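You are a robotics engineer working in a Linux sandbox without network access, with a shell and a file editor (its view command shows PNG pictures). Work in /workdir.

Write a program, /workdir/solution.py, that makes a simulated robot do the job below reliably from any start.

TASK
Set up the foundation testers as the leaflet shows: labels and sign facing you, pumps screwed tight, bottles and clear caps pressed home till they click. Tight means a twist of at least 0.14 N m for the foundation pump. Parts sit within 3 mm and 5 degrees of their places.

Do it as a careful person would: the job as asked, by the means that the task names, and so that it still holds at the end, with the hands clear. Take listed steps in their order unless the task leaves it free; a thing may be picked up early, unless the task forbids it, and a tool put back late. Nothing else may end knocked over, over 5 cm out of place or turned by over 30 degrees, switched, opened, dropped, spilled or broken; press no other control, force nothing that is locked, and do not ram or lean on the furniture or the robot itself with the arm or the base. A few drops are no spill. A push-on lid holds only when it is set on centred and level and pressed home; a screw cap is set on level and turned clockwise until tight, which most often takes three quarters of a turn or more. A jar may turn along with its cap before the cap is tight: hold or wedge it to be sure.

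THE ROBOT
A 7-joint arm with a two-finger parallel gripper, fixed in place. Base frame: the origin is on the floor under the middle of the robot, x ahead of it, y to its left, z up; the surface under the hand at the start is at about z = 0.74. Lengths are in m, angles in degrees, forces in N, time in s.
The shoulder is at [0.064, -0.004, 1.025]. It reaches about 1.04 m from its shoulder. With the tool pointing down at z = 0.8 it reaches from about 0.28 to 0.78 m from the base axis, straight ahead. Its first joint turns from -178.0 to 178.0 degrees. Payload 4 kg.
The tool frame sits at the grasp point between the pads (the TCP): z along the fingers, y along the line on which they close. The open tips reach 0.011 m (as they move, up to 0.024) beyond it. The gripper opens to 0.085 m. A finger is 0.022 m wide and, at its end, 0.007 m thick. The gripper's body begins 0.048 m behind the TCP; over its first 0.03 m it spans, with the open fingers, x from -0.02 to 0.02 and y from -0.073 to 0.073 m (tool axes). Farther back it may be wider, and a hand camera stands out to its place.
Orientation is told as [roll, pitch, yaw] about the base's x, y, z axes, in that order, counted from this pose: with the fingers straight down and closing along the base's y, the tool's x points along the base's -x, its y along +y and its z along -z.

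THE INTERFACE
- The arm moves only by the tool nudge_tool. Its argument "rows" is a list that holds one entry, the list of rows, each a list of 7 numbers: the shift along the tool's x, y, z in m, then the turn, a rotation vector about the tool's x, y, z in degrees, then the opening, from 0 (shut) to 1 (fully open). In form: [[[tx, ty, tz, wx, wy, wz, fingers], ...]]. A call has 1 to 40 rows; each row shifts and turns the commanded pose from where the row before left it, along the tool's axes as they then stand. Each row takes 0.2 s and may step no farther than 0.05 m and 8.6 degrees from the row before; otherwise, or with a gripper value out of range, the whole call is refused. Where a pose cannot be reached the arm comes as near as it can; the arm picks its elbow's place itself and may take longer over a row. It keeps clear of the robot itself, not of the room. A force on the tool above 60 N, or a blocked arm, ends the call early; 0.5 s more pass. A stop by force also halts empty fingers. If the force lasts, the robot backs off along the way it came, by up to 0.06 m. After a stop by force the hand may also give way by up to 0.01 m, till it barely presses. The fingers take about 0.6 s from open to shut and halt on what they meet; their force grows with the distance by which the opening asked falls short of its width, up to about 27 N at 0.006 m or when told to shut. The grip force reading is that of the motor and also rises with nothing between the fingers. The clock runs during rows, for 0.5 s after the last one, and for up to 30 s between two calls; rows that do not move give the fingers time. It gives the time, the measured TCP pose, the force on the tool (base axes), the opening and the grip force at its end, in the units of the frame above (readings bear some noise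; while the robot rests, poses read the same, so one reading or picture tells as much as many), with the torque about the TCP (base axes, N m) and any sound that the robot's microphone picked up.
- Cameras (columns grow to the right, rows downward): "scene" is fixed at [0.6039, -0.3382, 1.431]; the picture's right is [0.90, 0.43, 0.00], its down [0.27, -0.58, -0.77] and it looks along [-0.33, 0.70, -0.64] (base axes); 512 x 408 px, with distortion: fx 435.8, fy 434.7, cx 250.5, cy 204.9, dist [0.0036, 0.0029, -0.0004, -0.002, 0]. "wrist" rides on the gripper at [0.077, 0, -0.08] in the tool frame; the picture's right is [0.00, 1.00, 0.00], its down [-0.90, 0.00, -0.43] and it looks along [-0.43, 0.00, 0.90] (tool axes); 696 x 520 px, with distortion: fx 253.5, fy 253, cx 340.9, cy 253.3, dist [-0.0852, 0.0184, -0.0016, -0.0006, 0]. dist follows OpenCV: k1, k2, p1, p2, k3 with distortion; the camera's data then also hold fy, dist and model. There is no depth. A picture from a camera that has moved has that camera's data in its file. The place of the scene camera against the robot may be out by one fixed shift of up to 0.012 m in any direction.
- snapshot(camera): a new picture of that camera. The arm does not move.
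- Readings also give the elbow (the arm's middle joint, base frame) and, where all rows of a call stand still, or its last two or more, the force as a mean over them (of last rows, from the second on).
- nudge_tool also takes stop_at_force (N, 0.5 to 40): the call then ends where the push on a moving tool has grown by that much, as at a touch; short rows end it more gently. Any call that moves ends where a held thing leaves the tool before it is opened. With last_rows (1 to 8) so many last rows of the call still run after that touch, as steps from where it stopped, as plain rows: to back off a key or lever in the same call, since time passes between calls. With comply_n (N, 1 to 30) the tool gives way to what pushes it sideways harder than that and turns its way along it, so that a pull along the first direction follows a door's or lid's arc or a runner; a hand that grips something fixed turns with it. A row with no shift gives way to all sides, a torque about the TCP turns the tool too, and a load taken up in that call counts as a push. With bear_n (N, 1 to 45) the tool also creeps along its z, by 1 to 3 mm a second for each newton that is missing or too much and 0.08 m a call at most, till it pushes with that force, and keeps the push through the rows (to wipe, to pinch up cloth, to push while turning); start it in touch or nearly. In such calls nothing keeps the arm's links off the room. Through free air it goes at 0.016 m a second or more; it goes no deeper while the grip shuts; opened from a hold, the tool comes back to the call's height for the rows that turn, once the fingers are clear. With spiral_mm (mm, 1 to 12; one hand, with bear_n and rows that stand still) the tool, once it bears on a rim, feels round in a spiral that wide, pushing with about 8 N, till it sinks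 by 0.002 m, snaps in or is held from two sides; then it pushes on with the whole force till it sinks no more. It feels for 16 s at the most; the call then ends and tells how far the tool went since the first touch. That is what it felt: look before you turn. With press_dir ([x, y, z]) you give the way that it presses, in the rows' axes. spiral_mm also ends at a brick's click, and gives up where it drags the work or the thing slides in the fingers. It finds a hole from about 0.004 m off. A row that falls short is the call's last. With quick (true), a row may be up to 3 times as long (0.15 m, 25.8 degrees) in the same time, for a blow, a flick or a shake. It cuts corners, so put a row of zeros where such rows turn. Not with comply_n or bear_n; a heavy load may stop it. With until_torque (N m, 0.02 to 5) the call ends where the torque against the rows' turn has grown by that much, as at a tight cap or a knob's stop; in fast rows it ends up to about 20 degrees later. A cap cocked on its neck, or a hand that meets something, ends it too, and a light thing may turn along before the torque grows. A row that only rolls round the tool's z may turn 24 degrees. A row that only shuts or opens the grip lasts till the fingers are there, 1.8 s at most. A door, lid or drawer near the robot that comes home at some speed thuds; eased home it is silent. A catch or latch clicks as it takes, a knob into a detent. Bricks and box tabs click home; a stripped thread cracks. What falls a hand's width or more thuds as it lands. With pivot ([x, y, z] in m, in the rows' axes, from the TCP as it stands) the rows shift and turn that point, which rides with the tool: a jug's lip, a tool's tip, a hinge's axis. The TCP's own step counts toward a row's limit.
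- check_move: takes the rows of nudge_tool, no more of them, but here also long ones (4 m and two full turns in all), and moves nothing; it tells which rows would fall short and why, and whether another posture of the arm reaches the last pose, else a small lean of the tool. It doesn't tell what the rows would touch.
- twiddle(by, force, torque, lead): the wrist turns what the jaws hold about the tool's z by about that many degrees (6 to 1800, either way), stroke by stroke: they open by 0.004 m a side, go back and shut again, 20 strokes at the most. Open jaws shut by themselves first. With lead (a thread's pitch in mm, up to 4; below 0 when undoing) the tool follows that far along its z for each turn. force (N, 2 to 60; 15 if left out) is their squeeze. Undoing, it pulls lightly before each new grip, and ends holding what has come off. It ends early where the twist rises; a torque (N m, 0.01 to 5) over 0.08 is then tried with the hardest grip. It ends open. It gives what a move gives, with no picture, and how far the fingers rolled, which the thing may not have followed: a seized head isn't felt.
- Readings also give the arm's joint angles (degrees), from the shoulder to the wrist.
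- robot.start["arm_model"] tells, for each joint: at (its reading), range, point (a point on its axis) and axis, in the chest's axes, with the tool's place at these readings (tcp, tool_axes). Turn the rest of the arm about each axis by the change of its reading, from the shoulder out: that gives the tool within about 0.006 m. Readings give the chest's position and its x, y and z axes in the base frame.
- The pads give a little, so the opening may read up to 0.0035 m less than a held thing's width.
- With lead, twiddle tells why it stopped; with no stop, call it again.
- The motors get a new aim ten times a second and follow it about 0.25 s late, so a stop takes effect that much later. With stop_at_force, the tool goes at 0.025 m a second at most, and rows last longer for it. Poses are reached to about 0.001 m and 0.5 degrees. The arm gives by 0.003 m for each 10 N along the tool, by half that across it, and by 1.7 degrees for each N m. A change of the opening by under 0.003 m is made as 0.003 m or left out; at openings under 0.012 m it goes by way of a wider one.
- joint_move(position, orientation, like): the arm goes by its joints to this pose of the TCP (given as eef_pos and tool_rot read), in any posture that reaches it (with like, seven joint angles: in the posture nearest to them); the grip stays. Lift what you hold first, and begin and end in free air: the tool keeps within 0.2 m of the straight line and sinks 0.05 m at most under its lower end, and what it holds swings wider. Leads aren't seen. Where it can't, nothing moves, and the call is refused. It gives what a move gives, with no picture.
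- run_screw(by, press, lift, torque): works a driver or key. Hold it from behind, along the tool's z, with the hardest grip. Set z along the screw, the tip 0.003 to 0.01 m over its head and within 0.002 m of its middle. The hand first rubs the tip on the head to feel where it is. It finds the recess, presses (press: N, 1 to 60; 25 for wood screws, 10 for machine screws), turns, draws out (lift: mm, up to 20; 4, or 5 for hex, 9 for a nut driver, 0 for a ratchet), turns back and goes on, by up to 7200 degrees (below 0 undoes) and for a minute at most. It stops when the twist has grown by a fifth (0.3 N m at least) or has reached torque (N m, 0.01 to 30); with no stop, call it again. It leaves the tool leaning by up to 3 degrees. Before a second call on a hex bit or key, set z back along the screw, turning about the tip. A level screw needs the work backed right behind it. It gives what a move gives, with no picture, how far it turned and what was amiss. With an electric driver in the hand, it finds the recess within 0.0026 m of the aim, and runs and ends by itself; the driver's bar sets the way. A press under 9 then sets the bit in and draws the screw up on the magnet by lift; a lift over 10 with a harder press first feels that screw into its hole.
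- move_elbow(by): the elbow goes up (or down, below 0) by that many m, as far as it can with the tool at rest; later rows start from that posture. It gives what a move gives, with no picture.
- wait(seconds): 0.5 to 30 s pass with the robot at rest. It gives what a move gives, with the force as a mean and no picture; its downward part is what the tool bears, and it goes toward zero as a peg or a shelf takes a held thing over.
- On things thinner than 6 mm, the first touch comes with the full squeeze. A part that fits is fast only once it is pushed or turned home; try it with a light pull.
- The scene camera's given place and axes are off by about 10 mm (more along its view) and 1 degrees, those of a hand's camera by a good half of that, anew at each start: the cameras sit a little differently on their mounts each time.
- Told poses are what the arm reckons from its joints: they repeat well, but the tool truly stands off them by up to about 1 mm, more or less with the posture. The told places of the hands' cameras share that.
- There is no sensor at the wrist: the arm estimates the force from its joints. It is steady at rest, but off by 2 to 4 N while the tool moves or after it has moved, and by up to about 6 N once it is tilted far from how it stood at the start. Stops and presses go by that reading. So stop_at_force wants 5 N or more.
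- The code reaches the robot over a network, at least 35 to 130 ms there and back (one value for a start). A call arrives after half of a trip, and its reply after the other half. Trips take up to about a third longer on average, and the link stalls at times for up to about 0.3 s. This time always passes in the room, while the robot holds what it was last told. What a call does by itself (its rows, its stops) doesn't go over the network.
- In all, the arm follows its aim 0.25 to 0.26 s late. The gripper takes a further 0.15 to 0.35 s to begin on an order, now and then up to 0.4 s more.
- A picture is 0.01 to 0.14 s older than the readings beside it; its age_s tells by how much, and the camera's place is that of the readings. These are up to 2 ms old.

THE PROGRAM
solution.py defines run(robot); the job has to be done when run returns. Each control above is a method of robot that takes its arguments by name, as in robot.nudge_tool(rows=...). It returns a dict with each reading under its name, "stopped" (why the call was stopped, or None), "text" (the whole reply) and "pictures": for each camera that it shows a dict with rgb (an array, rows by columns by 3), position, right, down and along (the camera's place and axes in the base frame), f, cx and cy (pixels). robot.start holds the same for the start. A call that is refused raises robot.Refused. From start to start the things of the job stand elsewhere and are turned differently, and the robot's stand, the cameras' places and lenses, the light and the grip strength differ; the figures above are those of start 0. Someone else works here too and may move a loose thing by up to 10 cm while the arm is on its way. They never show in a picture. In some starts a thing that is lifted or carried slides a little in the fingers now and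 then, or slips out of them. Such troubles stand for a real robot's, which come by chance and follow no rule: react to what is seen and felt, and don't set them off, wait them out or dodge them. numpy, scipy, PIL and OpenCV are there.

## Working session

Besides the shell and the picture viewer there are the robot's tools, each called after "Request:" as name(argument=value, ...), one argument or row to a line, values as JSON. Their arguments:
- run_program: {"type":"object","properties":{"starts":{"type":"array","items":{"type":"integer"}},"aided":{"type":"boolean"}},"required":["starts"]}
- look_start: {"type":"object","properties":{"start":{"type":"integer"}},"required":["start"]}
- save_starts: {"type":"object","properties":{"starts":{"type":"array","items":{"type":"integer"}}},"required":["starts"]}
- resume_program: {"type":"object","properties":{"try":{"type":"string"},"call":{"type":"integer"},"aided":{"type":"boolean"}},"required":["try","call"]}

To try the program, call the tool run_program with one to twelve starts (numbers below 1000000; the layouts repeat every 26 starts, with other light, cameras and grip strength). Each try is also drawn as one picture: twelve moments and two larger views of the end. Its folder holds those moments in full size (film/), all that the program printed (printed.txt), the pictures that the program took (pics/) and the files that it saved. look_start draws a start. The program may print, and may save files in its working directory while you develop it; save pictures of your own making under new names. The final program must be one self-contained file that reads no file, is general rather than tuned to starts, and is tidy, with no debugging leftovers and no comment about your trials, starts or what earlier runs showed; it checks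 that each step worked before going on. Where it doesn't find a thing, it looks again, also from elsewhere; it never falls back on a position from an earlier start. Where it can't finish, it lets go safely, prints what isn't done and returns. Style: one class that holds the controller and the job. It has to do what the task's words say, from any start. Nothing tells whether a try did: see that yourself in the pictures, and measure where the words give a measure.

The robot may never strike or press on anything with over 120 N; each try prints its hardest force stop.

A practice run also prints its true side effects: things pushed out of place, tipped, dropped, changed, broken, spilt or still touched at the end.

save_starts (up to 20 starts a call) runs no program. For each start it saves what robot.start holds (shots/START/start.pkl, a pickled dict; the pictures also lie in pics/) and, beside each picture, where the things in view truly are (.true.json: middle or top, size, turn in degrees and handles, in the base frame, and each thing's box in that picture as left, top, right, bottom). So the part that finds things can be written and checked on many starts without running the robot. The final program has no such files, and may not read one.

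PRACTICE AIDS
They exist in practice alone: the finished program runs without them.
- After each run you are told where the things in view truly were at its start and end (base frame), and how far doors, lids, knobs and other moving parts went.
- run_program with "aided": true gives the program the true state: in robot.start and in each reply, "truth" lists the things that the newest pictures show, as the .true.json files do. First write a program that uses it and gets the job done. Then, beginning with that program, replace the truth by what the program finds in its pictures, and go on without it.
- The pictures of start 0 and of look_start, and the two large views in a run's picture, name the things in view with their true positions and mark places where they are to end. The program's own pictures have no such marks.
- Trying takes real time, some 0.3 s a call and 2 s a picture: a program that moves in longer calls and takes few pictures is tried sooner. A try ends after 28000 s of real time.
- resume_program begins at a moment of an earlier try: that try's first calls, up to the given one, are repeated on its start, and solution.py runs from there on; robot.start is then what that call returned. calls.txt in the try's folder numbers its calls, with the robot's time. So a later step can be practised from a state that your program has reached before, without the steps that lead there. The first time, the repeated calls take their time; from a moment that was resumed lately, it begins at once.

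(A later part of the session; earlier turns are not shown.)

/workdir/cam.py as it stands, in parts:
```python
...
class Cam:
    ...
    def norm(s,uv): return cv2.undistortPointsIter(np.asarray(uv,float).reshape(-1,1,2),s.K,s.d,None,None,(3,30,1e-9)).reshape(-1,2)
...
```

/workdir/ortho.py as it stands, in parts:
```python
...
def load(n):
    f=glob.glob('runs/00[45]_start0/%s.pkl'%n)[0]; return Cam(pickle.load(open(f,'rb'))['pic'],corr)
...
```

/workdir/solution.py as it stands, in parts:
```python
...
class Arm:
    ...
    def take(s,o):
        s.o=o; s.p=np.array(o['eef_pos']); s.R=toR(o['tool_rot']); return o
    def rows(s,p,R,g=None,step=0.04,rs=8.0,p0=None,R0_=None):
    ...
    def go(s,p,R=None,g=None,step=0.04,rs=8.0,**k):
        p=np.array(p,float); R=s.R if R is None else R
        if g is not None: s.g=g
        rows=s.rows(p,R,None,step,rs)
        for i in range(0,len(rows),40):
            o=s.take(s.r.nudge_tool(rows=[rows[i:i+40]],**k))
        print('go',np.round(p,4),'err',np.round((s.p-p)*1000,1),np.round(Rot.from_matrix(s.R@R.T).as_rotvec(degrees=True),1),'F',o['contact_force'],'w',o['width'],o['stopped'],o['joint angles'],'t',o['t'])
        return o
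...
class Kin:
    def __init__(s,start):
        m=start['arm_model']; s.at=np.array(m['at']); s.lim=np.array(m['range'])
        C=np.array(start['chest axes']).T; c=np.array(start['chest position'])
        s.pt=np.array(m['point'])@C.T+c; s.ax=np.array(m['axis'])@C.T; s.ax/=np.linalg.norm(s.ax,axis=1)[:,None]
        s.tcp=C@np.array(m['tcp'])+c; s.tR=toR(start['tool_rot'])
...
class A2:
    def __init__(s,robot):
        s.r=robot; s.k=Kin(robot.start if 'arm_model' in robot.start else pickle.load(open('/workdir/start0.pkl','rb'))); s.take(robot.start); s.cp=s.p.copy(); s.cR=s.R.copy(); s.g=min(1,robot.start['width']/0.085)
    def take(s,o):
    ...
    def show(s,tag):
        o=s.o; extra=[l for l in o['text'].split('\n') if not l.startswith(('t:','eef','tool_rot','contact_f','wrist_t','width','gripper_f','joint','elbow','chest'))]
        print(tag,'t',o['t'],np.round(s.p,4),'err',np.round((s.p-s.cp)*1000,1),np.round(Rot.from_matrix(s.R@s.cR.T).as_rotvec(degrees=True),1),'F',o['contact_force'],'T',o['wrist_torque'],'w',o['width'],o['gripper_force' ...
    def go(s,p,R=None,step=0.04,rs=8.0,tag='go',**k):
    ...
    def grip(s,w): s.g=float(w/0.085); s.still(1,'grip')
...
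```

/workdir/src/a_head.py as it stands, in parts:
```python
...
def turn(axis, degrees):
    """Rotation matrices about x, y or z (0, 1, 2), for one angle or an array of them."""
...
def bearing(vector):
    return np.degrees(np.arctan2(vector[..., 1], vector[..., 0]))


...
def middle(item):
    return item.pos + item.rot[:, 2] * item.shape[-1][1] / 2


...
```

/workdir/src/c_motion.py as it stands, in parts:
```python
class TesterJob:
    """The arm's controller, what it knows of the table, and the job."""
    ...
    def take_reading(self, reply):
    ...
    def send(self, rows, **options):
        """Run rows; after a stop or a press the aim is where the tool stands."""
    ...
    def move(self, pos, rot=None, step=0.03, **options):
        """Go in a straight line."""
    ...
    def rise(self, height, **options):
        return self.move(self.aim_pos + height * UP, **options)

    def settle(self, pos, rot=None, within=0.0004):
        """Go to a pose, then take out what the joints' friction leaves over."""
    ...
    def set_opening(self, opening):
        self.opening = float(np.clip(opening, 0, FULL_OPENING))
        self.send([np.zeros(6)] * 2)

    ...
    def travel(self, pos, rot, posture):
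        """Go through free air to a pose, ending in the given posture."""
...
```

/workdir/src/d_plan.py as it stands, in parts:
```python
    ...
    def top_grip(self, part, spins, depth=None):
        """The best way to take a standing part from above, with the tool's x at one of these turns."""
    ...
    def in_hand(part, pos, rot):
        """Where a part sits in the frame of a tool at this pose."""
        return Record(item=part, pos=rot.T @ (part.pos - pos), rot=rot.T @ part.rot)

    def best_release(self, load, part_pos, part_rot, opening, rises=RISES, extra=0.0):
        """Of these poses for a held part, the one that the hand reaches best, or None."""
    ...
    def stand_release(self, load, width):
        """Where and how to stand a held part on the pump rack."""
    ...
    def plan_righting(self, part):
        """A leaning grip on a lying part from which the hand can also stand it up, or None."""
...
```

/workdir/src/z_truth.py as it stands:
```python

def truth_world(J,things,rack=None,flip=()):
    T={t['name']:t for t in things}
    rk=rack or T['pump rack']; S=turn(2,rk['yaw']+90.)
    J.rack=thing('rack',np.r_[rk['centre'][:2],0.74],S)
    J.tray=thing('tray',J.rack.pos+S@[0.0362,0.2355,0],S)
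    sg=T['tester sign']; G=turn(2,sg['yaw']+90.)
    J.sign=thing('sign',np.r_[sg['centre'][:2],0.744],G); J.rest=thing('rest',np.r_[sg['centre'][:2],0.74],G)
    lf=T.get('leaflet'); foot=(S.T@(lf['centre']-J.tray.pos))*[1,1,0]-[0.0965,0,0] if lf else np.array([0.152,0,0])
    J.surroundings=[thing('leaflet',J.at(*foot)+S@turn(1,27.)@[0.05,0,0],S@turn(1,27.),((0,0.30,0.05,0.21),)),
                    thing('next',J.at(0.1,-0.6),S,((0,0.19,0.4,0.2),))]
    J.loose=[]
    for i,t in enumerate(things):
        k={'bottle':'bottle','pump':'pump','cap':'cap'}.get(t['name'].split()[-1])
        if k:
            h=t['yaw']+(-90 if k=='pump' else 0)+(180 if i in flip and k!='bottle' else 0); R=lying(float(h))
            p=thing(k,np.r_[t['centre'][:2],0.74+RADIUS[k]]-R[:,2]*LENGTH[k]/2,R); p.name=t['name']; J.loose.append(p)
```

View /workdir/start0/pics/000_scene.png

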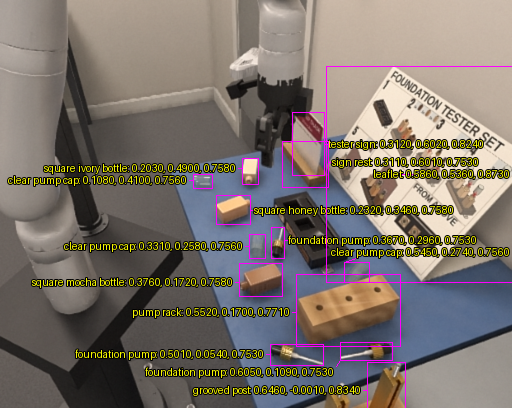

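```bash
cd /workdir; cat cam.py ortho.py coarse.py p1.py survey.py t.py; ls runs; cat shots/0/pics/*scene*.true.json | head -c 3500
```

```text
import numpy as np, cv2, pickle, glob
from scipy.spatial.transform import Rotation as Rot
from scipy.optimize import least_squares
class Cam:
    def __init__(s,P,corr=np.zeros(6)):
        s.rgb=P['rgb']; s.K=np.array([[P['f'],0,P['cx']],[0,P['fy'],P['cy']],[0,0,1]]); s.d=np.array(P['dist'],float)
        A=np.array([P['right'],P['down'],P['along']],float).T
        u,_,v=np.linalg.svd(A); s.R0=u@v; s.c0=np.array(P['position'],float); s.set(corr)
    def set(s,corr):
        s.R=s.R0@Rot.from_rotvec(corr[3:]).as_matrix(); s.c=s.c0+s.R0@corr[:3]; return s
    def proj(s,X):
        Y=(np.asarray(X)-s.c)@s.R; x=Y[...,0]/Y[...,2]; y=Y[...,1]/Y[...,2]; r=x*x+y*y; k1,k2,p1,p2,k3=s.d
        g=1+r*(k1+r*(k2+r*k3))
        return np.stack([s.K[0,0]*(x*g+2*p1*x*y+p2*(r+2*x*x))+s.K[0,2],s.K[1,1]*(y*g+p1*(r+2*y*y)+2*p2*x*y)+s.K[1,2]],-1)
    def norm(s,uv): return cv2.undistortPointsIter(np.asarray(uv,float).reshape(-1,1,2),s.K,s.d,None,None,(3,30,1e-9)).reshape(-1,2)
    def ray(s,uv):
        n=s.norm(uv); r=np.c_[n,np.ones(len(n))]@s.R.T; return r/np.linalg.norm(r,axis=1)[:,None]
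    def onz(s,uv,z):
        r=s.ray(uv); return s.c+r*((z-s.c[2])/r[:,2])[:,None]
from cam import *
corr=np.load('corr0.npy')
a=np.radians(45); S=np.array([[np.cos(a),-np.sin(a),0],[np.sin(a),np.cos(a),0],[0,0,1]]); O=np.array([0.5518,0.1697,0.74])
def load(n):
    f=glob.glob('runs/00[45]_start0/%s.pkl'%n)[0]; return Cam(pickle.load(open(f,'rb'))['pic'],corr)
def ortho(c,xr,yr,z,res):
    X,Y=np.meshgrid(np.arange(xr[1],xr[0],-res),np.arange(yr[1],yr[0],-res),indexing='ij')
    P=np.stack([X,Y,0*X+z],-1)@S.T+O; uv=c.proj(P).astype(np.float32)
    uv[((P-c.c)@c.R)[...,2]<0.02]=-1
    return cv2.remap(c.rgb,uv[...,0],uv[...,1],cv2.INTER_CUBIC)[:,:,::-1].copy()
def grid(im,xr,yr,res,st):
    for x in np.arange(np.ceil(xr[0]/st)*st,xr[1],st):
        r=int(round((xr[1]-x)/res)); cv2.line(im,(0,r),(12,r),(0,255,255),1); cv2.putText(im,'%d'%round(x*1000),(14,r+4),0,0.35,(0,255,255),1)
    for y in np.arange(np.ceil(yr[0]/st)*st,yr[1],st):
        r=int(round((yr[1]-y)/res)); cv2.line(im,(r,0),(r,12),(0,255,255),1); cv2.putText(im,'%d'%round(y*1000),(r-8,22),0,0.35,(0,255,255),1)
    return im
if __name__=='__main__':
    xr=(-0.04,0.09);yr=(0.09,0.36);res=0.0004
    L=[]
    for n in ('tray0','tray1','c1','c2','c7','c8'):
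        im=ortho(load(n),xr,yr,0.026,res); im=(255*(im/255.)**0.6).astype(np.uint8); L.append(grid(im,xr,yr,res,0.02))
    cv2.imwrite('v/a.png',np.vstack([np.hstack(L[i:i+2]) for i in (0,2,4)]))
def chroma(rgb):
    f=cv2.GaussianBlur(rgb.astype(np.float32),(0,0),0.7)
    return np.log((f[...,2]+12)/(f[...,0]+12))
def find_tray(cams):
    res=0.004; gx=np.arange(-0.3,1.0,res); gy=np.arange(-0.9,1.0,res)
    X,Y=np.meshgrid(gx,gy,indexing='ij'); P=np.stack([X,Y,0*X+0.76],-1)
    best=(-1,)
    for c in cams:
        ch=chroma(c.rgb); lv=np.percentile(ch,95); blue=ch>max(0.2,0.6*lv)
        g=c.rgb.mean(2); dark=(g<0.8*np.median(g[blue]))&~blue
        uv=c.proj(P).astype(np.float32); Yc=(P-c.c)@c.R; uv[(Yc[...,2]<0.02)|(np.hypot(Yc[...,0],Yc[...,1])>1.9*Yc[...,2])]=-1
        B=cv2.remap(blue.astype(np.float32),uv[...,0],uv[...,1],1); D=cv2.remap(dark.astype(np.float32),uv[...,0],uv[...,1],1)
        u,v=np.meshgrid(*[np.arange(-40,41)*res]*2,indexing='ij')
        for a in range(-90,90,5):
            x=u*np.cos(np.radians(a))+v*np.sin(np.radians(a)); y=-u*np.sin(np.radians(a))+v*np.cos(np.radians(a))
            e=np.maximum(abs(x)-0.043,abs(y)-0.105)
            k1=(e<0).astype(np.float32); k2=((e>0.012)&(e<0.04)).astype(np.float32)
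            s=cv2.filter2D(D,-1,k1/k1.sum())*cv2.filter2D(B,-1,k2/k2.sum())
            i=np.unravel_index(s.argmax(),s.shape)
            if s[i]>best[0]: best=(float(s[i]),gx[i[0]],gy[i[1]],a)
    s,x,y,a=best
    if np.cos(np.radians(a))*x+np.sin(np.radians(a))*y<0: a+=180
    return s,x,y,a
from cam import *
exec(open('coarse.py').read())
from scipy.ndimage import map_coordinates, gaussian_filter1d
def Rz(a): return Rot.from_euler('z',a).as_matrix()
gm=np.zeros((520,696),bool); gm[280:,160:275]=1; gm[280:,420:535]=1; gm[355:]=1; gm[:6]=1; gm[:,:6]=1; gm[:,-6:]=1
def edges(img,uv,n,r):
    t=np.arange(-r-2,r+2.01,0.5); P=uv[:,None]+t[None,:,None]*n[:,None]
    v=map_coordinates(img,[P[...,1],P[...,0]],order=1,mode='nearest'); g=gaussian_filter1d(v,1.6,axis=1,order=1)*2
    k=g[:,4:-4].argmax(1)+4; i=np.arange(len(k)); a,b,c=g[i,k-1],g[i,k],g[i,k+1]
    d=np.clip(0.5*(a-c)/np.minimum(a-2*b+c,-1e-6),-1,1)
    return uv+(t[k]+0.5*d)[:,None]*n,b
def box_samples(c,x,y,yaw,L,W):
    R=Rz(yaw); loc=(c.c-[x,y,0.74])@R; out=[]
    for ax,sg in ((0,1),(0,-1),(1,1),(1,-1)):
        half=(W/2,L/2)[ax]
        if loc[ax]*sg>half-0.003: continue
        for s in np.linspace(-0.95,0.95,40 if ax==0 else 16):
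            p=[0,0,1.];p[ax]=sg;p[1-ax]=s; t=[0,0,0];t[1-ax]=1; n=[0,0,0];n[ax]=sg; out.append((p,t,n))
    return [np.array(v,float) for v in zip(*out)]
L,W,H=0.2095,0.0857,0.030
def world(p,q): return (p*[W/2,L/2,H])@Rz(q[2]).T+[q[0],q[1],0.74]
def fit(C,q,x):
  for r in (14,10,5,3,2):
    obs=[]
    for c in C:
        c.set(x); p,t,n=box_samples(c,*q[:3],L,W); X=world(p,q); R=Rz(q[2]); uv=c.proj(X)
        tt=c.proj(X+1e-3*t@R.T)-uv; nn=np.c_[-tt[:,1],tt[:,0]]; nn/=np.linalg.norm(nn,axis=1)[:,None]; nn*=np.sign(((c.proj(X+1e-3*n@R.T)-uv)*nn).sum(1))[:,None]
        ok=(uv[:,0]>0)&(uv[:,0]<695)&(uv[:,1]>0)&(uv[:,1]<519); ok[ok]=~gm[uv[ok,1].astype(int),uv[ok,0].astype(int)]
        e,g=edges(c.br,uv,nn,r); ok&=g>4; obs.append((p[ok],e[ok],nn[ok]))
    def res(v,split=False):
        o=[((c.set(v[4:]).proj(world(p,v))-e)*n).sum(1)+v[3] for c,(p,e,n) in zip(C,obs)]
        return o if split else np.concatenate(o+[v[4:7]/0.006*0.5,v[7:]/0.012*0.5])
    s=least_squares(res,np.r_[q,x],loss='soft_l1',f_scale=0.3,x_scale=[1e-3,1e-3,1e-2,1]+[1e-3]*3+[3e-3]*3); q=s.x[:4]; x=s.x[4:]
  print(np.round(q[:2],4),np.degrees(q[2]).round(2),q[3].round(2),np.round(x[:3]*1000,2),np.round(np.degrees(x[3:]),2),[float(np.round(np.median(abs(o)),2)) for o in res(s.x,True)])
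  return q,x
def loadrun(s):
    F=sorted(glob.glob(f'runs/008_start{s}/v*.pkl'),key=lambda f:int(f.split('/v')[1][:-4])); D=[pickle.load(open(f,'rb')) for f in F]
    C=[Cam(d['pic']) for d in D]
    for c in C: f=c.rgb.astype(np.float32); c.br=f[...,2]-f[...,0]
    T={}
    for d in D:
        for t in d['truth']: T[(t['name'],tuple(t['centre']))]=t
    return C,list(T.values())
if __name__=='__main__':
  ims=[];out={}
  for s in (0,1,2,7,9,14,16,20,22,25):
    C,T=loadrun(s); _,x,y,a=find_tray(C[:1])
    q,x=fit([C[i] for i in (0,3,4,5,6,7)],np.array([x,y,np.radians(a),0]),np.zeros(6))
    out[s]=(q,x); R=Rz(q[2]); O=np.r_[q[:2],0.74]
    print('   ',s,[(t['name'][:4],np.round((t['centre']-O)@R,3)[:2].tolist()) for t in T if t['name'] in('pump rack','leaflet','sign rest')])
    res=0.0015; X,Y=np.meshgrid(np.arange(0.24,-0.28,-res),np.arange(0.42,-0.42,-res),indexing='ij'); P=np.stack([X,Y,0*X+0.015],-1)@R.T+O
    best=np.full(X.shape,-9.); col=np.zeros(X.shape+(3,),np.uint8)
    for c in C:
        c.set(x); uv=c.proj(P).astype(np.float32); Yc=(P-c.c)@c.R; uv[(Yc[...,2]<0.02)|(np.hypot(Yc[...,0],Yc[...,1])>1.9*Yc[...,2])]=-9
        ch=chroma(c.rgb); lv=np.median(ch[ch>0.6*np.percentile(ch,95)]); ch=np.where(gm,-9,ch/lv).astype(np.float32)
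        v=cv2.remap(ch,uv[...,0],uv[...,1],1,borderValue=-9); k=v>best; best[k]=v[k]; col[k]=cv2.remap(c.rgb,uv[...,0],uv[...,1],1)[k]
    ims.append(np.vstack([col[:,:,::-1],cv2.cvtColor(np.clip(best*200,0,255).astype(np.uint8),cv2.COLOR_GRAY2BGR)]))
  pickle.dump(out,open('cal008.pkl','wb'))
  cv2.imwrite('v/a.png',np.hstack([ims[i] for i in (4,5,8)]))
  cv2.imwrite('v/b.png',np.hstack([ims[i] for i in (2,7,9)]))
def run(robot):
    a=A2(robot)
    s,x,y,yaw=find_tray([Cam(robot.start['pictures']['scene'])])
    def view(name,cx,cy,h,az,tilt=0):
        R=Rz(yaw)@Rz(az)@Ry(tilt)@lean(180,0); c=np.array([x,y,0.74])+Rz(yaw)@[cx,cy,h]
        p=c-R@[0.077,0,-0.08]
        Q=a.k.ik(p,R,(0,))
        if not len(Q): print('no ik',name); return
        q=Q[abs(Q[:,4]).argmin()]
        try: a.take(robot.joint_move(position=p.tolist(),orientation=torpy(R).tolist(),like=q.tolist()))
        except robot.Refused as e: print(name,e); return
        o=robot.snapshot(camera='wrist'); P=o['pictures']['wrist']
        pickle.dump(dict(pic=P,p=a.p,R=a.R,truth=o.get('truth')),open(name+'.pkl','wb'))
        return P
    P=view('v0',0.02,0,0.36,0)
    s,x,y,yaw=find_tray([Cam(P)]); print(s,x,y,yaw)
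    view('v1',0.08,0.15,0.32,45); view('v2',-0.08,0.26,0.32,90); view('v3',0,0.02,0.30,100); view('v4',0,0.02,0.19,100)
    view('v5',0.01,0,0.18,0); view('v6',0,-0.02,0.19,-100);view('v7',0,-0.02,0.30,-100)
    view('v8',-0.08,-0.26,0.32,-90); view('v9',0.08,-0.2,0.32,-45); view('v10',-0.1,0,0.32,0)
import pickle,time,json,glob,sys
exec(''.join(open('src/'+f).read() for f in ('a_head.py','c_motion.py','d_plan.py','z_truth.py')))
def alltruth(s):
    T={}
    for c in ('scene','wrist'):
        for t in json.load(open(f'shots/{s}/pics/000_{c}.true.json'))['things']: T[(t['name'],tuple(t['centre']))]=t
    for f in glob.glob(f'runs/008_start{s}/v*.pkl'):
        for t in pickle.load(open(f,'rb'))['truth']: T[(t['name'],tuple(t['centre']))]=t
    return list(T.values())
for s in range(26):
    T=alltruth(s)
    if not any(t['name']=='pump rack' for t in T): continue
    d=pickle.load(open(f'shots/{s}/start.pkl','rb')); J=TesterJob(Record(start=d)); out=[]; t0=time.time()
    for flip in ((),range(30)):
        truth_world(J,T,flip=flip)
        for p in J.loose:
            if flip and p.kind=='bottle': continue
            g=J.plan_righting(p)
            if g and g.cost<7: out.append('%s:R%d/%.0f'%(p.kind[0],g.lean,g.cost))
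            else:
                r=J.plan_shift(p); out.append('%s:S%d,%d/%.0f'%(p.kind[0],r[0].lean,r[0].hold*1000,r[0].cost) if r else p.kind[0]+':NONE'+str(np.round(J.tray.rot.T@(middle(p)-J.tray.pos),3)))
    print(s,' '.join(out),'%.0fs'%(time.time()-t0))
002_start1
004_start0
005_start0
006_start0
007_start0
007_start1
008_start0
008_start1
008_start14
008_start16
008_start2
008_start20
008_start22
008_start25
008_start7
008_start9
009_start0
{"time_s": 0.0, "things": [{"name": "tester sign", "centre": [0.312, 0.602, 0.824], "size": [0.16, 0.003, 0.16], "yaw": -45.0, "tilt": 1, "foot_top_z": [0.744, 0.904], "box": [292, 112, 324, 175]}, {"name": "square ivory bottle", "centre": [0.203, 0.49, 0.758], "size": [0.036, 0.036, 0.081], "yaw": -69.0, "tilt": 90, "foot_top_z": [0.74, 0.776], "box": [242, 158, 258, 184]}, {"name": "foundation pump", "centre": [0.501, 0.054, 0.753], "size": [0.026, 0.026, 0.09], "yaw": -84.0, "tilt": 90, "foot_top_z": [0.737, 0.768], "box": [270, 344, 323, 365]}, {"name": "clear pump cap", "centre": [0.331, 0.258, 0.756], "size": [0.032, 0.032, 0.041], "yaw": 110.0, "tilt": 90, "foot_top_z": [0.74, 0.772], "box": [249, 234, 265, 258]}, {"name": "square honey bottle", "centre": [0.232, 0.346, 0.758], "size": [0.036, 0.036, 0.081], "yaw": 57.0, "tilt": 90, "foot_top_z": [0.74, 0.776], "box": [216, 195, 250, 224]}, {"name": "foundation pump", "centre": [0.367, 0.296, 0.753], "size": [0.026, 0.026, 0.09], "yaw": 13.0, "tilt": 90, "foot_top_z": [0.737, 0.768], "box": [271, 227, 284, 258]}, {"name": "clear pump cap", "centre": [0.108, 0.41, 0.756], "size": [0.032, 0.032, 0.041], "yaw": -159.0, "tilt": 90, "foot_top_z": [0.74, 0.772], "box": [193, 174, 212, 188]}, {"name": "square mocha bottle", "centre": [0.376, 0.172, 0.758], "size": [0.036, 0.036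, 0.081], "yaw": -132.0, "tilt": 90, "foot_top_z": [0.74, 0.776], "box": [239, 263, 282, 296]}, {"name": "foundation pump", "centre": [0.605, 0.109, 0.753], "size": [0.026, 0.026, 0.09], "yaw": -54.0, "tilt": 90, "foot_top_z": [0.737, 0.768], "box": [340, 342, 392, 360]}, {"name": "clear pump cap", "centre": [0.545, 0.274, 0.756], "size": [0.032, 0.032, 0.041], "yaw": -104.0, "tilt": 90, "foot_top_z": [0.74, 0.772], "box": [344, 262, 369, 282]}, {"name": "pump rack", "centre": [0.552, 0.17, 0.771], "size": [0.06, 0.17, 0.062], "yaw": -45.0, "tilt": 0, "foot_top_z": [0.74, 0.802], "box": [296, 274, 400, 346]}, {"name": "leaflet", "centre": [0.586, 0.536, 0.873], "size": [0.42, 0.193, 0.265], "yaw": -45.0, "tilt": 0, "foot_top_z": [0.74, 1.005], "box": [326, 66, 514, 282]}, {"name": "sign rest", "centre": [0.311, 0.601, 0.753], "size": [0.18, 0.052, 0.026], "yaw": -45.0, "tilt": 0, "foot_top_z": [0.74, 0.766], "box": [282, 141, 328, 187]}, {"name": "grooved post", "centre": [0.646, -0.001, 0.834], "size": [0.024, 0.018, 0.177], "yaw": -45.0, "tilt": 0, "foot_top_z": [0.746, 0.923], "box": [367, 362, 405, 416]}]}
```

```bash
cd /workdir; cat > src/y_dev.py <<'EOF'

import pickle
np.set_printoptions(precision=4, suppress=True, linewidth=200)
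class Dev(TesterJob):
    def __init__(s,robot):
        if 'arm_model' not in robot.start:
            st=pickle.load(open('/workdir/start0.pkl','rb'))
            TesterJob.__init__(s,Record(start=st)); s.robot=robot; s.take_reading(robot.start)
            s.aim_pos,s.aim_rot=s.pos.copy(),s.rot.copy(); s.opening=s.width if robot.start['gripper_force']<5 else 0
        else: TesterJob.__init__(s,robot)
    def show(s,tag):
        o=s.reply; extra=[l for l in o['text'].split('\n') if not l.startswith(('t:','eef','tool_rot','contact_f','wrist_t','width','gripper_f','joint','elbow','chest','truth'))]
        print(tag,'t',o['t'],s.pos,'F',o['contact_force'],'T',o['wrist_torque'],'w',o['width'],o['gripper_force'],extra)
    def snap(s,name,cam='wrist',who=None,near=None):
        o=s.robot.snapshot(camera=cam); P=o['pictures'][cam]
        pickle.dump(dict(pic=P,p=s.pos,R=s.rot,truth=o.get('truth'),width=s.width),open(name+'.pkl','wb'))
        L=[t for t in o.get('truth',[]) if who and who in t['name']]
        L.sort(key=lambda t:np.linalg.norm((s.pos if near is None else near)-t['centre']))
        if L: print('   ',name,{k:v for k,v in L[0].items() if k not in('box','size')}); return L[0]
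    def take(s,part,grip):
        s.set_opening(grip.opening)
        s.travel(grip.pos+RISES[-1]*UP,grip.rot,grip.posture); s.show('hover')
        s.snap('h%d'%s.reply['t'])
        s.move(grip.pos+0.02*UP); s.settle(grip.pos+0.012*UP); s.move(s.aim_pos-0.012*UP,step=0.006); s.show('down')
        s.set_opening(0); s.show('shut')
        s.load=s.in_hand(part,grip.pos,grip.rot)
        s.rise(RISES[-1]); s.show('up')
    def put(s,rel,who):
        s.travel(rel.pos+rel.hover*UP,rel.rot,rel.posture); s.show('over')
        s.snap('o%d'%s.reply['t'],who=who)
        s.settle(rel.pos+0.008*UP); s.show('near')
        s.move(s.aim_pos-0.016*UP,step=0.002,stop_at_force=5); s.show('touch'); print('   dz',(s.pos-rel.pos)*1000)
        s.snap('t%d'%s.reply['t'],who=who)
        s.set_opening(rel.opening); s.show('open')
        p=s.load.item; p.pos,p.rot=rel.part_pos,rel.part_rot; s.load=None
        s.rise(rel.hover); s.show('away')
        return s.snap('a%d'%s.reply['t'],who=who)
EOF
cat > build.sh <<'EOF'
#!/bin/bash
# usage: build.sh main.py  (dev)   |  build.sh (final)
cd /workdir
if [ -n "$1" ]; then cat src/[a-x]_*.py src/y_dev.py src/z_truth.py "$1" > solution.py; else cat src/[a-x]_*.py src/final_run.txt > solution.py; fi
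python3 -c "import ast;ast.parse(open('solution.py').read())"
EOF
chmod +x build.sh
sed -i "s/thing('next',J.at(0.1,-0.6),S,((0,0.19,0.4,0.2),))/thing('next',J.at(0.1,-0.6),S,((0,0.075,0.4,0.23),)),thing('posts',J.at(-0.13,-0.43),S,((0,0.19,0.07,0.025),))/" src/z_truth.py
cat > x1.py <<'EOF'
def run(robot):
    J=Dev(robot); truth_world(J,robot.start['truth'])
    print([ (p.name,middle(p)) for p in J.loose])
    part=[p for p in J.loose if 'honey' in p.name][0]
    g=J.plan_righting(part); print(g)
    J.take(part,g)
    rel=J.stand_release(J.load,g.width); print(rel)
    t=J.put(rel,'honey')
    print('expected',middle(part),bearing(part.rot[:,0]))
    # top grip
    part.pos=np.r_[t['centre'][:2],0.802]; part.rot=turn(2,t['yaw']*1.0)
    g=J.top_grip(part,t['yaw']+np.arange(4)*90.)[0]; print(g)
    J.take(part,g); J.snap('held',who='honey')
    yaw=bearing(J.tray.rot[:,0])
    P=J.at(*POCKETS['honey'],0.03)
    rel=J.best_release(J.load,np.tile(P,(4,1)),turn(2,yaw+np.arange(4)*90.),0.05); print(rel)
    J.travel(rel.pos+rel.hover*UP,rel.rot,rel.posture); J.show('over'); J.snap('over',who='honey')
    J.settle(rel.pos+0.006*UP); J.show('near'); J.snap('near',who='honey')
    J.move(J.aim_pos-0.04*UP,step=0.003,stop_at_force=6); J.show('touch'); print('   dz',(J.pos-rel.pos)*1000); J.snap('touch',who='honey')
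    for f in (5,10,15,20,25,30):
        J.send([np.zeros(6)]*5,bear_n=f); J.show('bear%d'%f); print('   dz',(J.pos-rel.pos)*1000); J.snap('bear%d'%f,who='honey')
        if 'click' in J.reply['text']: break
    J.set_opening(0.05); J.rise(0.08); J.snap('end',who='honey')
EOF
./build.sh x1.py
```

```text
(no output)
```

Request:
run_program(
  starts=[0],
  aided=true,
)

```text
start 0: the program ran to its end; ended at 64 s after 56 calls; force stops 0; side effects: none; picture: runs/010_start0/film.png
truly, at the start (base frame, m): tester sign middle [0.312, 0.602, 0.824], turned -45.0 degrees; square ivory bottle middle [0.203, 0.49, 0.758], turned -69.0 degrees; foundation pump middle [0.501, 0.054, 0.753], turned -84.0 degrees; clear pump cap middle [0.331, 0.258, 0.756], turned 110.0 degrees; square honey bottle middle [0.232, 0.346, 0.758], turned 57.0 degrees; foundation pump middle [0.367, 0.296, 0.753], turned 13.0 degrees; clear pump cap middle [0.108, 0.41, 0.756], turned -159.0 degrees; square mocha bottle middle [0.376, 0.172, 0.758], turned -132.0 degrees; foundation pump middle [0.605, 0.109, 0.753], turned -54.0 degrees; clear pump cap middle [0.545, 0.274, 0.756], turned -104.0 degrees; pump rack middle [0.552, 0.17, 0.771], turned -45.0 degrees; leaflet middle [0.586, 0.536, 0.873], turned -45.0 degrees; sign rest middle [0.311, 0.601, 0.753], turned -45.0 degrees; grooved post middle [0.646, -0.001, 0.834], turned -45.0 degrees
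truly, at the end (base frame, m): tester sign middle [0.312, 0.602, 0.824], turned -45.0 degrees; square ivory bottle middle [0.203, 0.49, 0.758], turned -69.0 degrees; foundation pump middle [0.501, 0.054, 0.753], turned -84.0 degrees; clear pump cap middle [0.331, 0.258, 0.756], turned 110.0 degrees; square honey bottle middle [0.403, 0.354, 0.789], turned 135.0 degrees; foundation pump middle [0.367, 0.296, 0.753], turned 13.0 degrees; clear pump cap middle [0.108, 0.41, 0.756], turned -159.0 degrees; square mocha bottle middle [0.376, 0.172, 0.758], turned -132.0 degrees; foundation pump middle [0.605, 0.109, 0.753], turned -54.0 degrees; clear pump cap middle [0.545, 0.274, 0.756], turned -104.0 degrees; leaflet middle [0.586, 0.536, 0.873], turned -45.0 degrees; pump rack middle [0.552, 0.17, 0.771], turned -45.0 degrees; sign rest middle [0.311, 0.601, 0.753], turned -45.0 degrees; grooved post middle [0.646, -0.001, 0.834], turned -45.0 degrees
 F [-0.3, 0.0, -0.9] T [0.23, -0.15, 0.03] w 0.036 27.2 []
    near {'name': 'square honey bottle', 'centre': [0.403, 0.355, 0.816], 'yaw': 135.0, 'tilt': 0, 'foot_top_z': [0.775, 0.857]}
touch t 50.7 [0.4033 0.3535 0.83  ] F [0.2, -0.4, -0.7] T [0.21, 0.04, 0.0] w 0.036 27.4 ["stopped in row 6: the force on the tool changed by as much as was asked; the commanded pose now lies on the row's line, as far along as the tool got"]
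   dz [ 0.0046 -0.8427 -3.8   ]
    touch {'name': 'square honey bottle', 'centre': [0.403, 0.354, 0.807], 'yaw': 135.0, 'tilt': 0, 'foot_top_z': [0.766, 0.847]}
bear5 t 52.3 [0.4032 0.354  0.8248] F [1.6, -1.4, 0.6] T [-0.08, -0.02, -0.05] w 0.036 26.8 ['mean force: [0.97, -0.93, 0.33]']
   dz [-0.0954 -0.3427 -9.    ]
    bear5 {'name': 'square honey bottle', 'centre': [0.403, 0.354, 0.801], 'yaw': 135.0, 'tilt': 0, 'foot_top_z': [0.761, 0.842]}
bear10 t 53.9 [0.4031 0.3535 0.8135] F [1.5, -1.1, -0.9] T [-0.15, 0.11, -0.09] w 0.036 26.9 ['mean force: [1.44, -1.64, 0.25]']
   dz [ -0.1954  -0.8427 -20.3   ]
    bear10 {'name': 'square honey bottle', 'centre': [0.403, 0.354, 0.79], 'yaw': 135.0, 'tilt': 0, 'foot_top_z': [0.75, 0.831]}
bear15 t 55.5 [0.4033 0.3539 0.8129] F [-1.1, -5.3, 14.6] T [-0.34, 0.28, 0.0] w 0.036 26.6 ['mean force: [-0.8, -4.89, 12.72]']
   dz [  0.0046  -0.4427 -20.9   ]
    bear15 {'name': 'square honey bottle', 'centre': [0.403, 0.354, 0.79], 'yaw': 135.0, 'tilt': 0, 'foot_top_z': [0.749, 0.83]}
bear20 t 57.1 [0.4036 0.353  0.8119] F [-2.1, -5.9, 16.4] T [-0.25, 0.34, 0.05] w 0.036 26.5 ['mean force: [-2.19, -5.87, 17.69]', 'heard: snap']
   dz [  0.3046  -1.3427 -21.9   ]
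    bear20 {'name': 'square honey bottle', 'centre': [0.403, 0.354, 0.789], 'yaw': 135.0, 'tilt': 0, 'foot_top_z': [0.748, 0.829]}
bear25 t 58.7 [0.4036 0.353  0.8119] F [-3.5, -7.7, 24.3] T [-0.31, 0.42, 0.02] w 0.036 27.0 ['mean force: [-3.4, -7.5, 23.25]']
   dz [  0.3046  -1.3427 -21.9   ]
    bear25 {'name': 'square honey bottle', 'centre': [0.403, 0.354, 0.789], 'yaw': 135.0, 'tilt': 0, 'foot_top_z': [0.748, 0.829]}
bear30 t 60.3 [0.4035 0.353  0.8116] F [-4.6, -8.6, 27.8] T [-0.29, 0.35, 0.01] w 0.036 26.7 ['mean force: [-4.59, -8.68, 27.74]']
   dz [  0.2046  -1.3427 -22.2   ]
    bear30 {'name': 'square honey bottle', 'centre': [0.403, 0.354, 0.789], 'yaw': 135.0, 'tilt': 0, 'foot_top_z': [0.748, 0.829]}
    end {'name': 'square honey bottle', 'centre': [0.403, 0.354, 0.789], 'yaw': 135.0, 'tilt': 0, 'foot_top_z': [0.748, 0.829]}
```

```bash
cd /workdir; cut -c1-330 runs/010_start0/printed.txt | head -60
```

```text
[('square ivory bottle', array([0.203, 0.49 , 0.758])), ('foundation pump', array([0.501, 0.054, 0.753])), ('clear pump cap', array([0.331, 0.258, 0.756])), ('square honey bottle', array([0.232, 0.346, 0.758])), ('foundation pump', array([0.367, 0.296, 0.753])), ('clear pump cap', array([0.108, 0.41 , 0.756])), ('square mocha bo
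namespace(cost=np.float64(1.3584486403590494), pos=array([0.2413, 0.3604, 0.7681]), rot=array([[ 0.435 ,  0.8387, -0.3278],
       [ 0.6698, -0.5446, -0.5047],
       [-0.6018,  0.    , -0.7986]]), posture=array([61.2021, 53.5009,  0.    , 73.6453, -2.4941, 89.768 , -3.3515]), lean=np.float64(37.0), hold=0.05, width=0.036, opening=0.055999999999999994)
hover t 9.7 [0.2417 0.3604 0.8383] F [0.7, -0.3, 2.3] T [0.26, 0.06, -0.18] w 0.0564 0.0 []
down t 13.4 [0.2411 0.3612 0.7676] F [0.6, 0.6, 1.2] T [0.19, -0.06, 0.0] w 0.0564 0.2 []
shut t 15.3 [0.2409 0.3602 0.7682] F [0.7, 0.8, 1.1] T [0.02, 0.02, -0.02] w 0.036 26.8 ['mean force: [0.58, 0.73, 1.26]']
up t 16.4 [0.2411 0.3604 0.8381] F [0.5, 0.5, 0.7] T [0.16, -0.03, -0.36] w 0.036 27.8 []
namespace(cost=np.float64(0.5388764342361068), pos=array([0.5692, 0.1996, 0.8596]), rot=array([[ 0.1558, -0.9659,  0.2067],
       [-0.5813, -0.2588, -0.7714],
       [ 0.7986,  0.    , -0.6018]]), posture=array([  44.4563,   57.1671,    0.    ,   63.2386,   44.08  ,   91.9896, -131.2905]), opening=0.05399999999999999, part_pos=array([0.5718, 0.1898, 0.802 ]), part_rot=array([[ 0.2588,  0.9659,  0.    ],
       [-0.9659,  0.2588,  0.    ],
       [ 0.    ,  0.    ,  1.    ]]), hover=0.048)
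over t 25.1 [0.5695 0.1997 0.9075] F [-0.9, 0.7, 0.5] T [0.16, 0.2, 0.05] w 0.036 26.6 []
    o25 {'name': 'square honey bottle', 'centre': [0.572, 0.189, 0.891], 'yaw': 105.0, 'tilt': 0, 'foot_top_z': [0.85, 0.931]}
near t 26.3 [0.5693 0.1997 0.8676] F [0.4, 0.2, 1.9] T [0.26, 0.37, -0.06] w 0.036 26.8 []
touch t 28.4 [0.5695 0.1996 0.8594] F [0.0, 1.2, 3.3] T [0.33, 0.28, -0.05] w 0.036 27.2 ["stopped in row 8: the force on the tool changed by as much as was asked; the commanded pose now lies on the row's line, as far along as the tool got"]
   dz [ 0.3222  0.0186 -0.2316]
    t28 {'name': 'square honey bottle', 'centre': [0.572, 0.189, 0.843], 'yaw': 105.0, 'tilt': 0, 'foot_top_z': [0.802, 0.883]}
open t 29.8 [0.5695 0.1996 0.8594] F [0.0, 1.2, 3.2] T [0.34, 0.27, -0.06] w 0.0544 0.1 ['mean force: [0.08, 1.24, 3.25]']
away t 30.8 [0.569  0.1997 0.9069] F [-1.1, 0.3, 1.4] T [0.13, 0.0, -0.13] w 0.0544 0.0 []
    a30 {'name': 'square honey bottle', 'centre': [0.573, 0.189, 0.842], 'yaw': 105.0, 'tilt': 0, 'foot_top_z': [0.802, 0.883]}
expected [0.5718 0.1898 0.8425] -75.00000000000003
namespace(cost=np.float64(0.27370137001144534), pos=array([0.573 , 0.189 , 0.8658]), rot=array([[ 0.2588, -0.9659,  0.    ],
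       [-0.9659, -0.2588,  0.    ],
       [ 0.    ,  0.    , -1.    ]]), posture=array([ 20.1092,  37.1333,   0.    ,  74.3291,   0.0117,  68.5714, -95.1164]), lean=0, hold=0.04, width=0.036, opening=0.055999999999999994)
hover t 36.5 [0.5728 0.1891 0.9363] F [-0.1, -0.1, 1.3] T [0.21, -0.24, -0.08] w 0.0544 0.0 []
down t 42.3 [0.5723 0.188  0.8651] F [0.5, -1.1, 1.5] T [0.24, -0.04, 0.0] w 0.0544 0.0 []
shut t 44.2 [0.5723 0.1881 0.8659] F [0.6, 0.4, 0.8] T [0.01, -0.02, 0.04] w 0.036 26.6 ['mean force: [0.54, 0.08, 0.97]']
up t 45.3 [0.5728 0.1883 0.9363] F [0.4, -0.4, -1.8] T [0.18, 0.03, -0.09] w 0.036 26.4 []
    held {'name': 'square honey bottle', 'centre': [0.573, 0.189, 0.912], 'yaw': 105.0, 'tilt': 0, 'foot_top_z': [0.872, 0.953]}
namespace(cost=np.float64(0.06179939081367086), pos=array([0.4033, 0.3543, 0.8338]), rot=array([[ 0.7071, -0.7071,  0.    ],
       [-0.7071, -0.7071,  0.    ],
       [ 0.    ,  0.    , -1.    ]]), posture=array([ 45.7835,  32.5553,   0.    ,  89.3672,   0.0158,  58.1103, -90.7947]), opening=0.05, part_pos=array([0.4033, 0.3543, 0.77  ]), part_rot=array([[-0.7071, -0.7071,  0.    ],
       [ 0.7071, -0.7071,  0.    ],
       [ 0.    ,  0.    ,  1.    ]]), hover=0.07)
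over t 47.3 [0.4031 0.3544 0.9041] F [1.4, 0.9, -0.3] T [0.08, 0.14, 0.02] w 0.036 27.1 []
    over {'name': 'square honey bottle', 'centre': [0.403, 0.355, 0.881], 'yaw': 135.0, 'tilt': 0, 'foot_top_z': [0.84, 0.921]}
near t 48.9 [0.4035 0.3544 0.8393] F [-0.3, 0.0, -0.9] T [0.23, -0.15, 0.03] w 0.036 27.2 []
    near {'name': 'square honey bottle', 'centre': [0.403, 0.355, 0.816], 'yaw': 135.0, 'tilt': 0, 'foot_top_z': [0.775, 0.857]}
touch t 50.7 [0.4033 0.3535 0.83  ] F [0.2, -0.4, -0.7] T [0.21, 0.04, 0.0] w 0.036 27.4 ["stopped in row 6: the force on the tool changed by as much as was asked; the commanded pose now lies on the row's line, as far along as the tool got"]
   dz [ 0.0046 -0.8427 -3.8   ]
    touch {'name': 'square honey bottle', 'centre': [0.403, 0.354, 0.807], 'yaw': 135.0, 'tilt': 0, 'foot_top_z': [0.766, 0.847]}
bear5 t 52.3 [0.4032 0.354  0.8248] F [1.6, -1.4, 0.6] T [-0.08, -0.02, -0.05] w 0.036 26.8 ['mean force: [0.97, -0.93, 0.33]']
   dz [-0.0954 -0.3427 -9.    ]
    bear5 {'name': 'square honey bottle', 'centre': [0.403, 0.354, 0.801], 'yaw': 135.0, 'tilt': 0, 'foot_top_z': [0.761, 0.842]}
bear10 t 53.9 [0.4031 0.3535 0.8135] F [1.5, -1.1, -0.9] T [-0.15, 0.11, -0.09] w 0.036 26.9 ['mean force: [1.44, -1.64, 0.25]']
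   dz [ -0.1954  -0.8427 -20.3   ]
    bear10 {'name': 'square honey bottle', 'centre': [0.403, 0.354, 0.79], 'yaw': 135.0, 'tilt': 0, 'foot_top_z': [0.75, 0.831]}
bear15 t 55.5 [0.4033 0.3539 0.8129] F [-1.1, -5.3, 14.6] T [-0.34, 0.28, 0.0] w 0.036 26.6 ['mean force: [-0.8, -4.89, 12.72]']
   dz [  0.0046  -0.4427 -20.9   ]
    bear15 {'name': 'square honey bottle', 'centre': [0.403, 0.354, 0.79], 'yaw': 135.0, 'tilt': 0, 'foot_top_z': [0.749, 0.83]}
bear20 t 57.1 [0.4036 0.353  0.8119] F [-2.1, -5.9, 16.4] T [-0.25, 0.34, 0.05] w 0.036 26.5 ['mean force: [-2.19, -5.87, 17.69]', 'heard: snap']
   dz [  0.3046  -1.3427 -21.9   ]
    bear20 {'name': 'square honey bottle', 'centre': [0.403, 0.354, 0.789], 'yaw': 135.0, 'tilt': 0, 'foot_top_z': [0.748, 0.829]}
bear25 t 58.7 [0.4036 0.353  0.8119] F [-3.5, -7.7, 24.3] T [-0.31, 0.42, 0.02] w 0.036 27.0 ['mean force: [-3.4, -7.5, 23.25]']
   dz [  0.3046  -1.3427 -21.9   ]
    bear25 {'name': 'square honey bottle', 'centre': [0.403, 0.354, 0.789], 'yaw': 135.0, 'tilt': 0, 'foot_top_z': [0.748, 0.829]}
bear30 t 60.3 [0.4035 0.353  0.8116] F [-4.6, -8.6, 27.8] T [-0.29, 0.35, 0.01] w 0.036 26.7 ['mean force: [-4.59, -8.68, 27.74]']
   dz [  0.2046  -1.3427 -22.2   ]
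```

View /workdir/runs/010_start0/film.png

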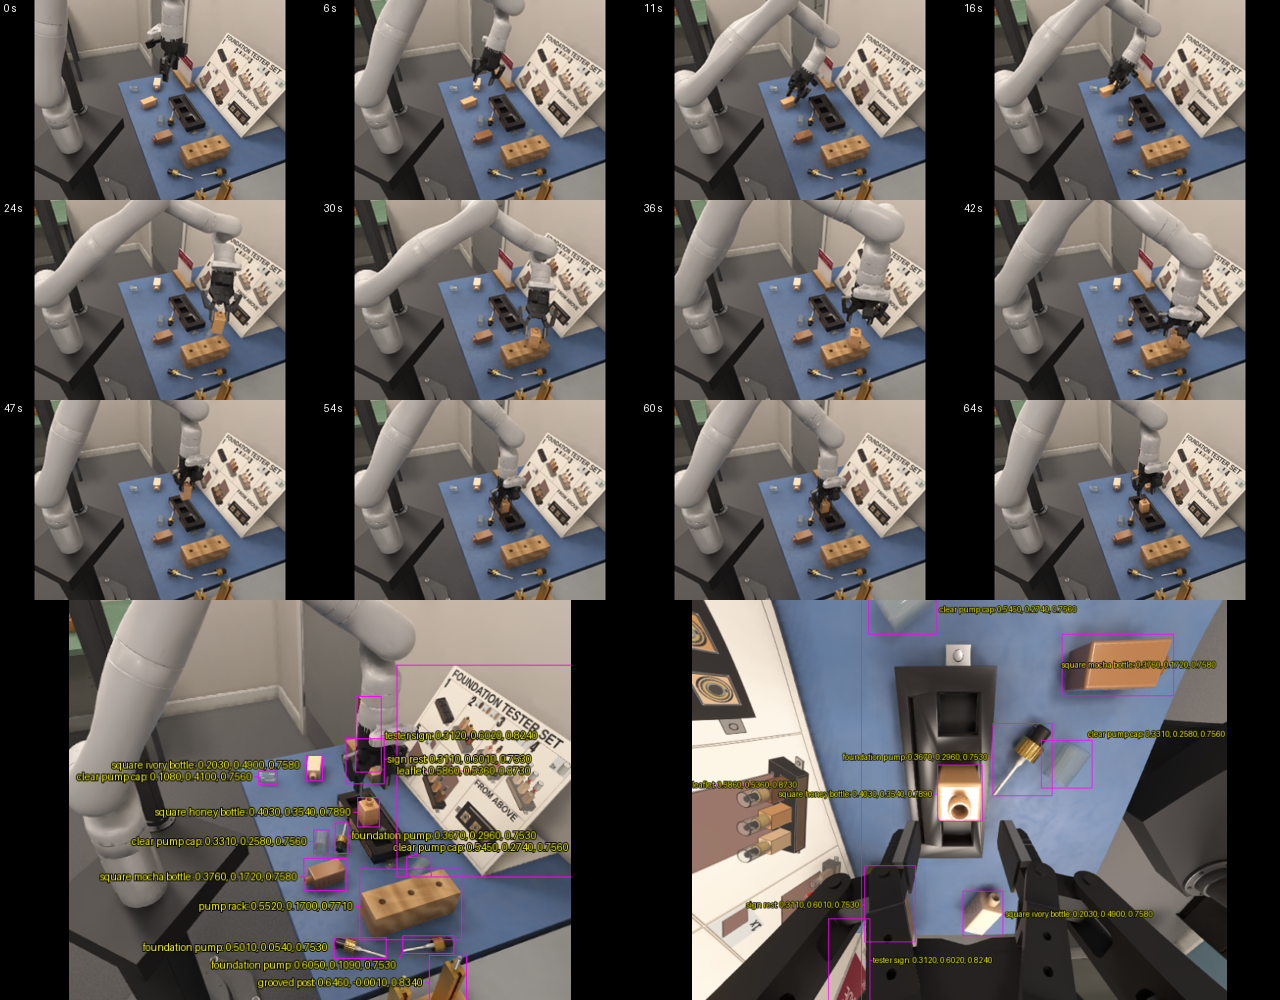

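```bash
cd /workdir
cat > x2.py <<'EOF'
import json
def run(robot):
    J=Dev(robot); T=json.load(open('/workdir/shots/0/pics/000_scene.true.json'))['things']; truth_world(J,T)
    b=[p for p in J.loose if 'honey' in p.name][0]; J.loose.remove(b); b.pos=J.at(*POCKETS['honey'],0.008); b.rot=J.tray.rot; J.fitted.append(b)
    part=[p for p in J.loose if p.kind=='pump'][0]
    g=J.plan_righting(part); print(g.cost,g.lean,g.opening)
    J.take(part,g); J.snap('pheld',who='foundation')
    rel=J.stand_release(J.load,g.width); print(rel.cost,rel.part_pos)
    t=J.put(rel,'foundation')
    print('expected',middle(part),bearing(part.rot[:,0]))
    yaw=bearing(J.tray.rot[:,0])
    g=J.top_grip(part,yaw+np.array([90,-90.]))[0]; print(g.cost)
    J.take(part,g); J.snap('pheld2',who='foundation')
    P=b.pos+(0.081-COLLAR)*UP
    rel=J.best_release(J.load,np.tile(P,(12,1)),turn(2,yaw+np.arange(12)*30.),0.04); print(rel.cost)
    J.travel(rel.pos+rel.hover*UP,rel.rot,rel.posture); J.show('over'); J.snap('over',who='foundation')
    J.settle(rel.pos+0.006*UP); J.show('near'); J.snap('near',who='foundation')
    J.send([np.zeros(6)]*5,bear_n=4); J.show('bear'); print('   dz',(J.pos-rel.pos)*1000); J.snap('bear',who='foundation')
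    J.send([np.zeros(6)]*5,bear_n=4); J.show('bear'); print('   dz',(J.pos-rel.pos)*1000); J.snap('bear2',who='foundation')
    for i in range(2):
        J.take_reading(robot.twiddle(by=720,force=25,torque=0.2,lead=3)); J.show('twiddle'); print('   dz',(J.pos-rel.pos)*1000,J.reply['tool_rot']); J.snap('tw%d'%i,who='foundation')
    J.aim_pos,J.aim_rot=J.pos.copy(),J.rot.copy()
    J.set_opening(0.045); J.rise(0.08); J.snap('end',who='foundation')
EOF
./build.sh x2.py; tail -3 runs/010_start0/calls.txt | cut -c1-200
```

```text
54 62.6 s nudge_tool
55 63.7 s nudge_tool
56 63.8 s snapshot
```

Request:
resume_program(
  try="010_start0",
  call=55,
  aided=true,
)

```text
start 0: the program crashed; ended at 64 s after 0 calls; force stops 0; side effects: none; picture: runs/011_start0/film.png
truly, at the start (base frame, m): tester sign middle [0.312, 0.602, 0.824], turned -45.0 degrees; square ivory bottle middle [0.203, 0.49, 0.758], turned -69.0 degrees; foundation pump middle [0.501, 0.054, 0.753], turned -84.0 degrees; clear pump cap middle [0.331, 0.258, 0.756], turned 110.0 degrees; square honey bottle middle [0.232, 0.346, 0.758], turned 57.0 degrees; foundation pump middle [0.367, 0.296, 0.753], turned 13.0 degrees; clear pump cap middle [0.108, 0.41, 0.756], turned -159.0 degrees; square mocha bottle middle [0.376, 0.172, 0.758], turned -132.0 degrees; foundation pump middle [0.605, 0.109, 0.753], turned -54.0 degrees; clear pump cap middle [0.545, 0.274, 0.756], turned -104.0 degrees; pump rack middle [0.552, 0.17, 0.771], turned -45.0 degrees; leaflet middle [0.586, 0.536, 0.873], turned -45.0 degrees; sign rest middle [0.311, 0.601, 0.753], turned -45.0 degrees; grooved post middle [0.646, -0.001, 0.834], turned -45.0 degrees
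truly, at the end (base frame, m): tester sign middle [0.312, 0.602, 0.824], turned -45.0 degrees; square ivory bottle middle [0.203, 0.49, 0.758], turned -69.0 degrees; foundation pump middle [0.501, 0.054, 0.753], turned -84.0 degrees; clear pump cap middle [0.331, 0.258, 0.756], turned 110.0 degrees; square honey bottle middle [0.403, 0.354, 0.789], turned 135.0 degrees; foundation pump middle [0.367, 0.296, 0.753], turned 13.0 degrees; clear pump cap middle [0.108, 0.41, 0.756], turned -159.0 degrees; square mocha bottle middle [0.376, 0.172, 0.758], turned -132.0 degrees; foundation pump middle [0.605, 0.109, 0.753], turned -54.0 degrees; clear pump cap middle [0.545, 0.274, 0.756], turned -104.0 degrees; leaflet middle [0.586, 0.536, 0.873], turned -45.0 degrees; pump rack middle [0.552, 0.17, 0.771], turned -45.0 degrees; sign rest middle [0.311, 0.601, 0.753], turned -45.0 degrees; grooved post middle [0.646, -0.001, 0.834], turned -45.0 degrees
Traceback (most recent call last):
  File "solution.py", line 597, in run
    b=[p for p in J.loose if 'honey' in p.name][0]; J.loose.remove(b); b.pos=J.at(*POCKETS['honey'],0.008); b.rot=J.tray.rot; J.fitted.append(b)
                                                    ~~~~~~~~~~~~~~^^^
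ValueError: The truth value of an array with more than one element is ambiguous. Use a.any() or a.all()
```

```bash
cd /workdir; sed -i 's/J.loose.remove(b);/J.loose=[p for p in J.loose if p is not b];/' x2.py; ./build.sh x2.py
```

```text
(no output)
```

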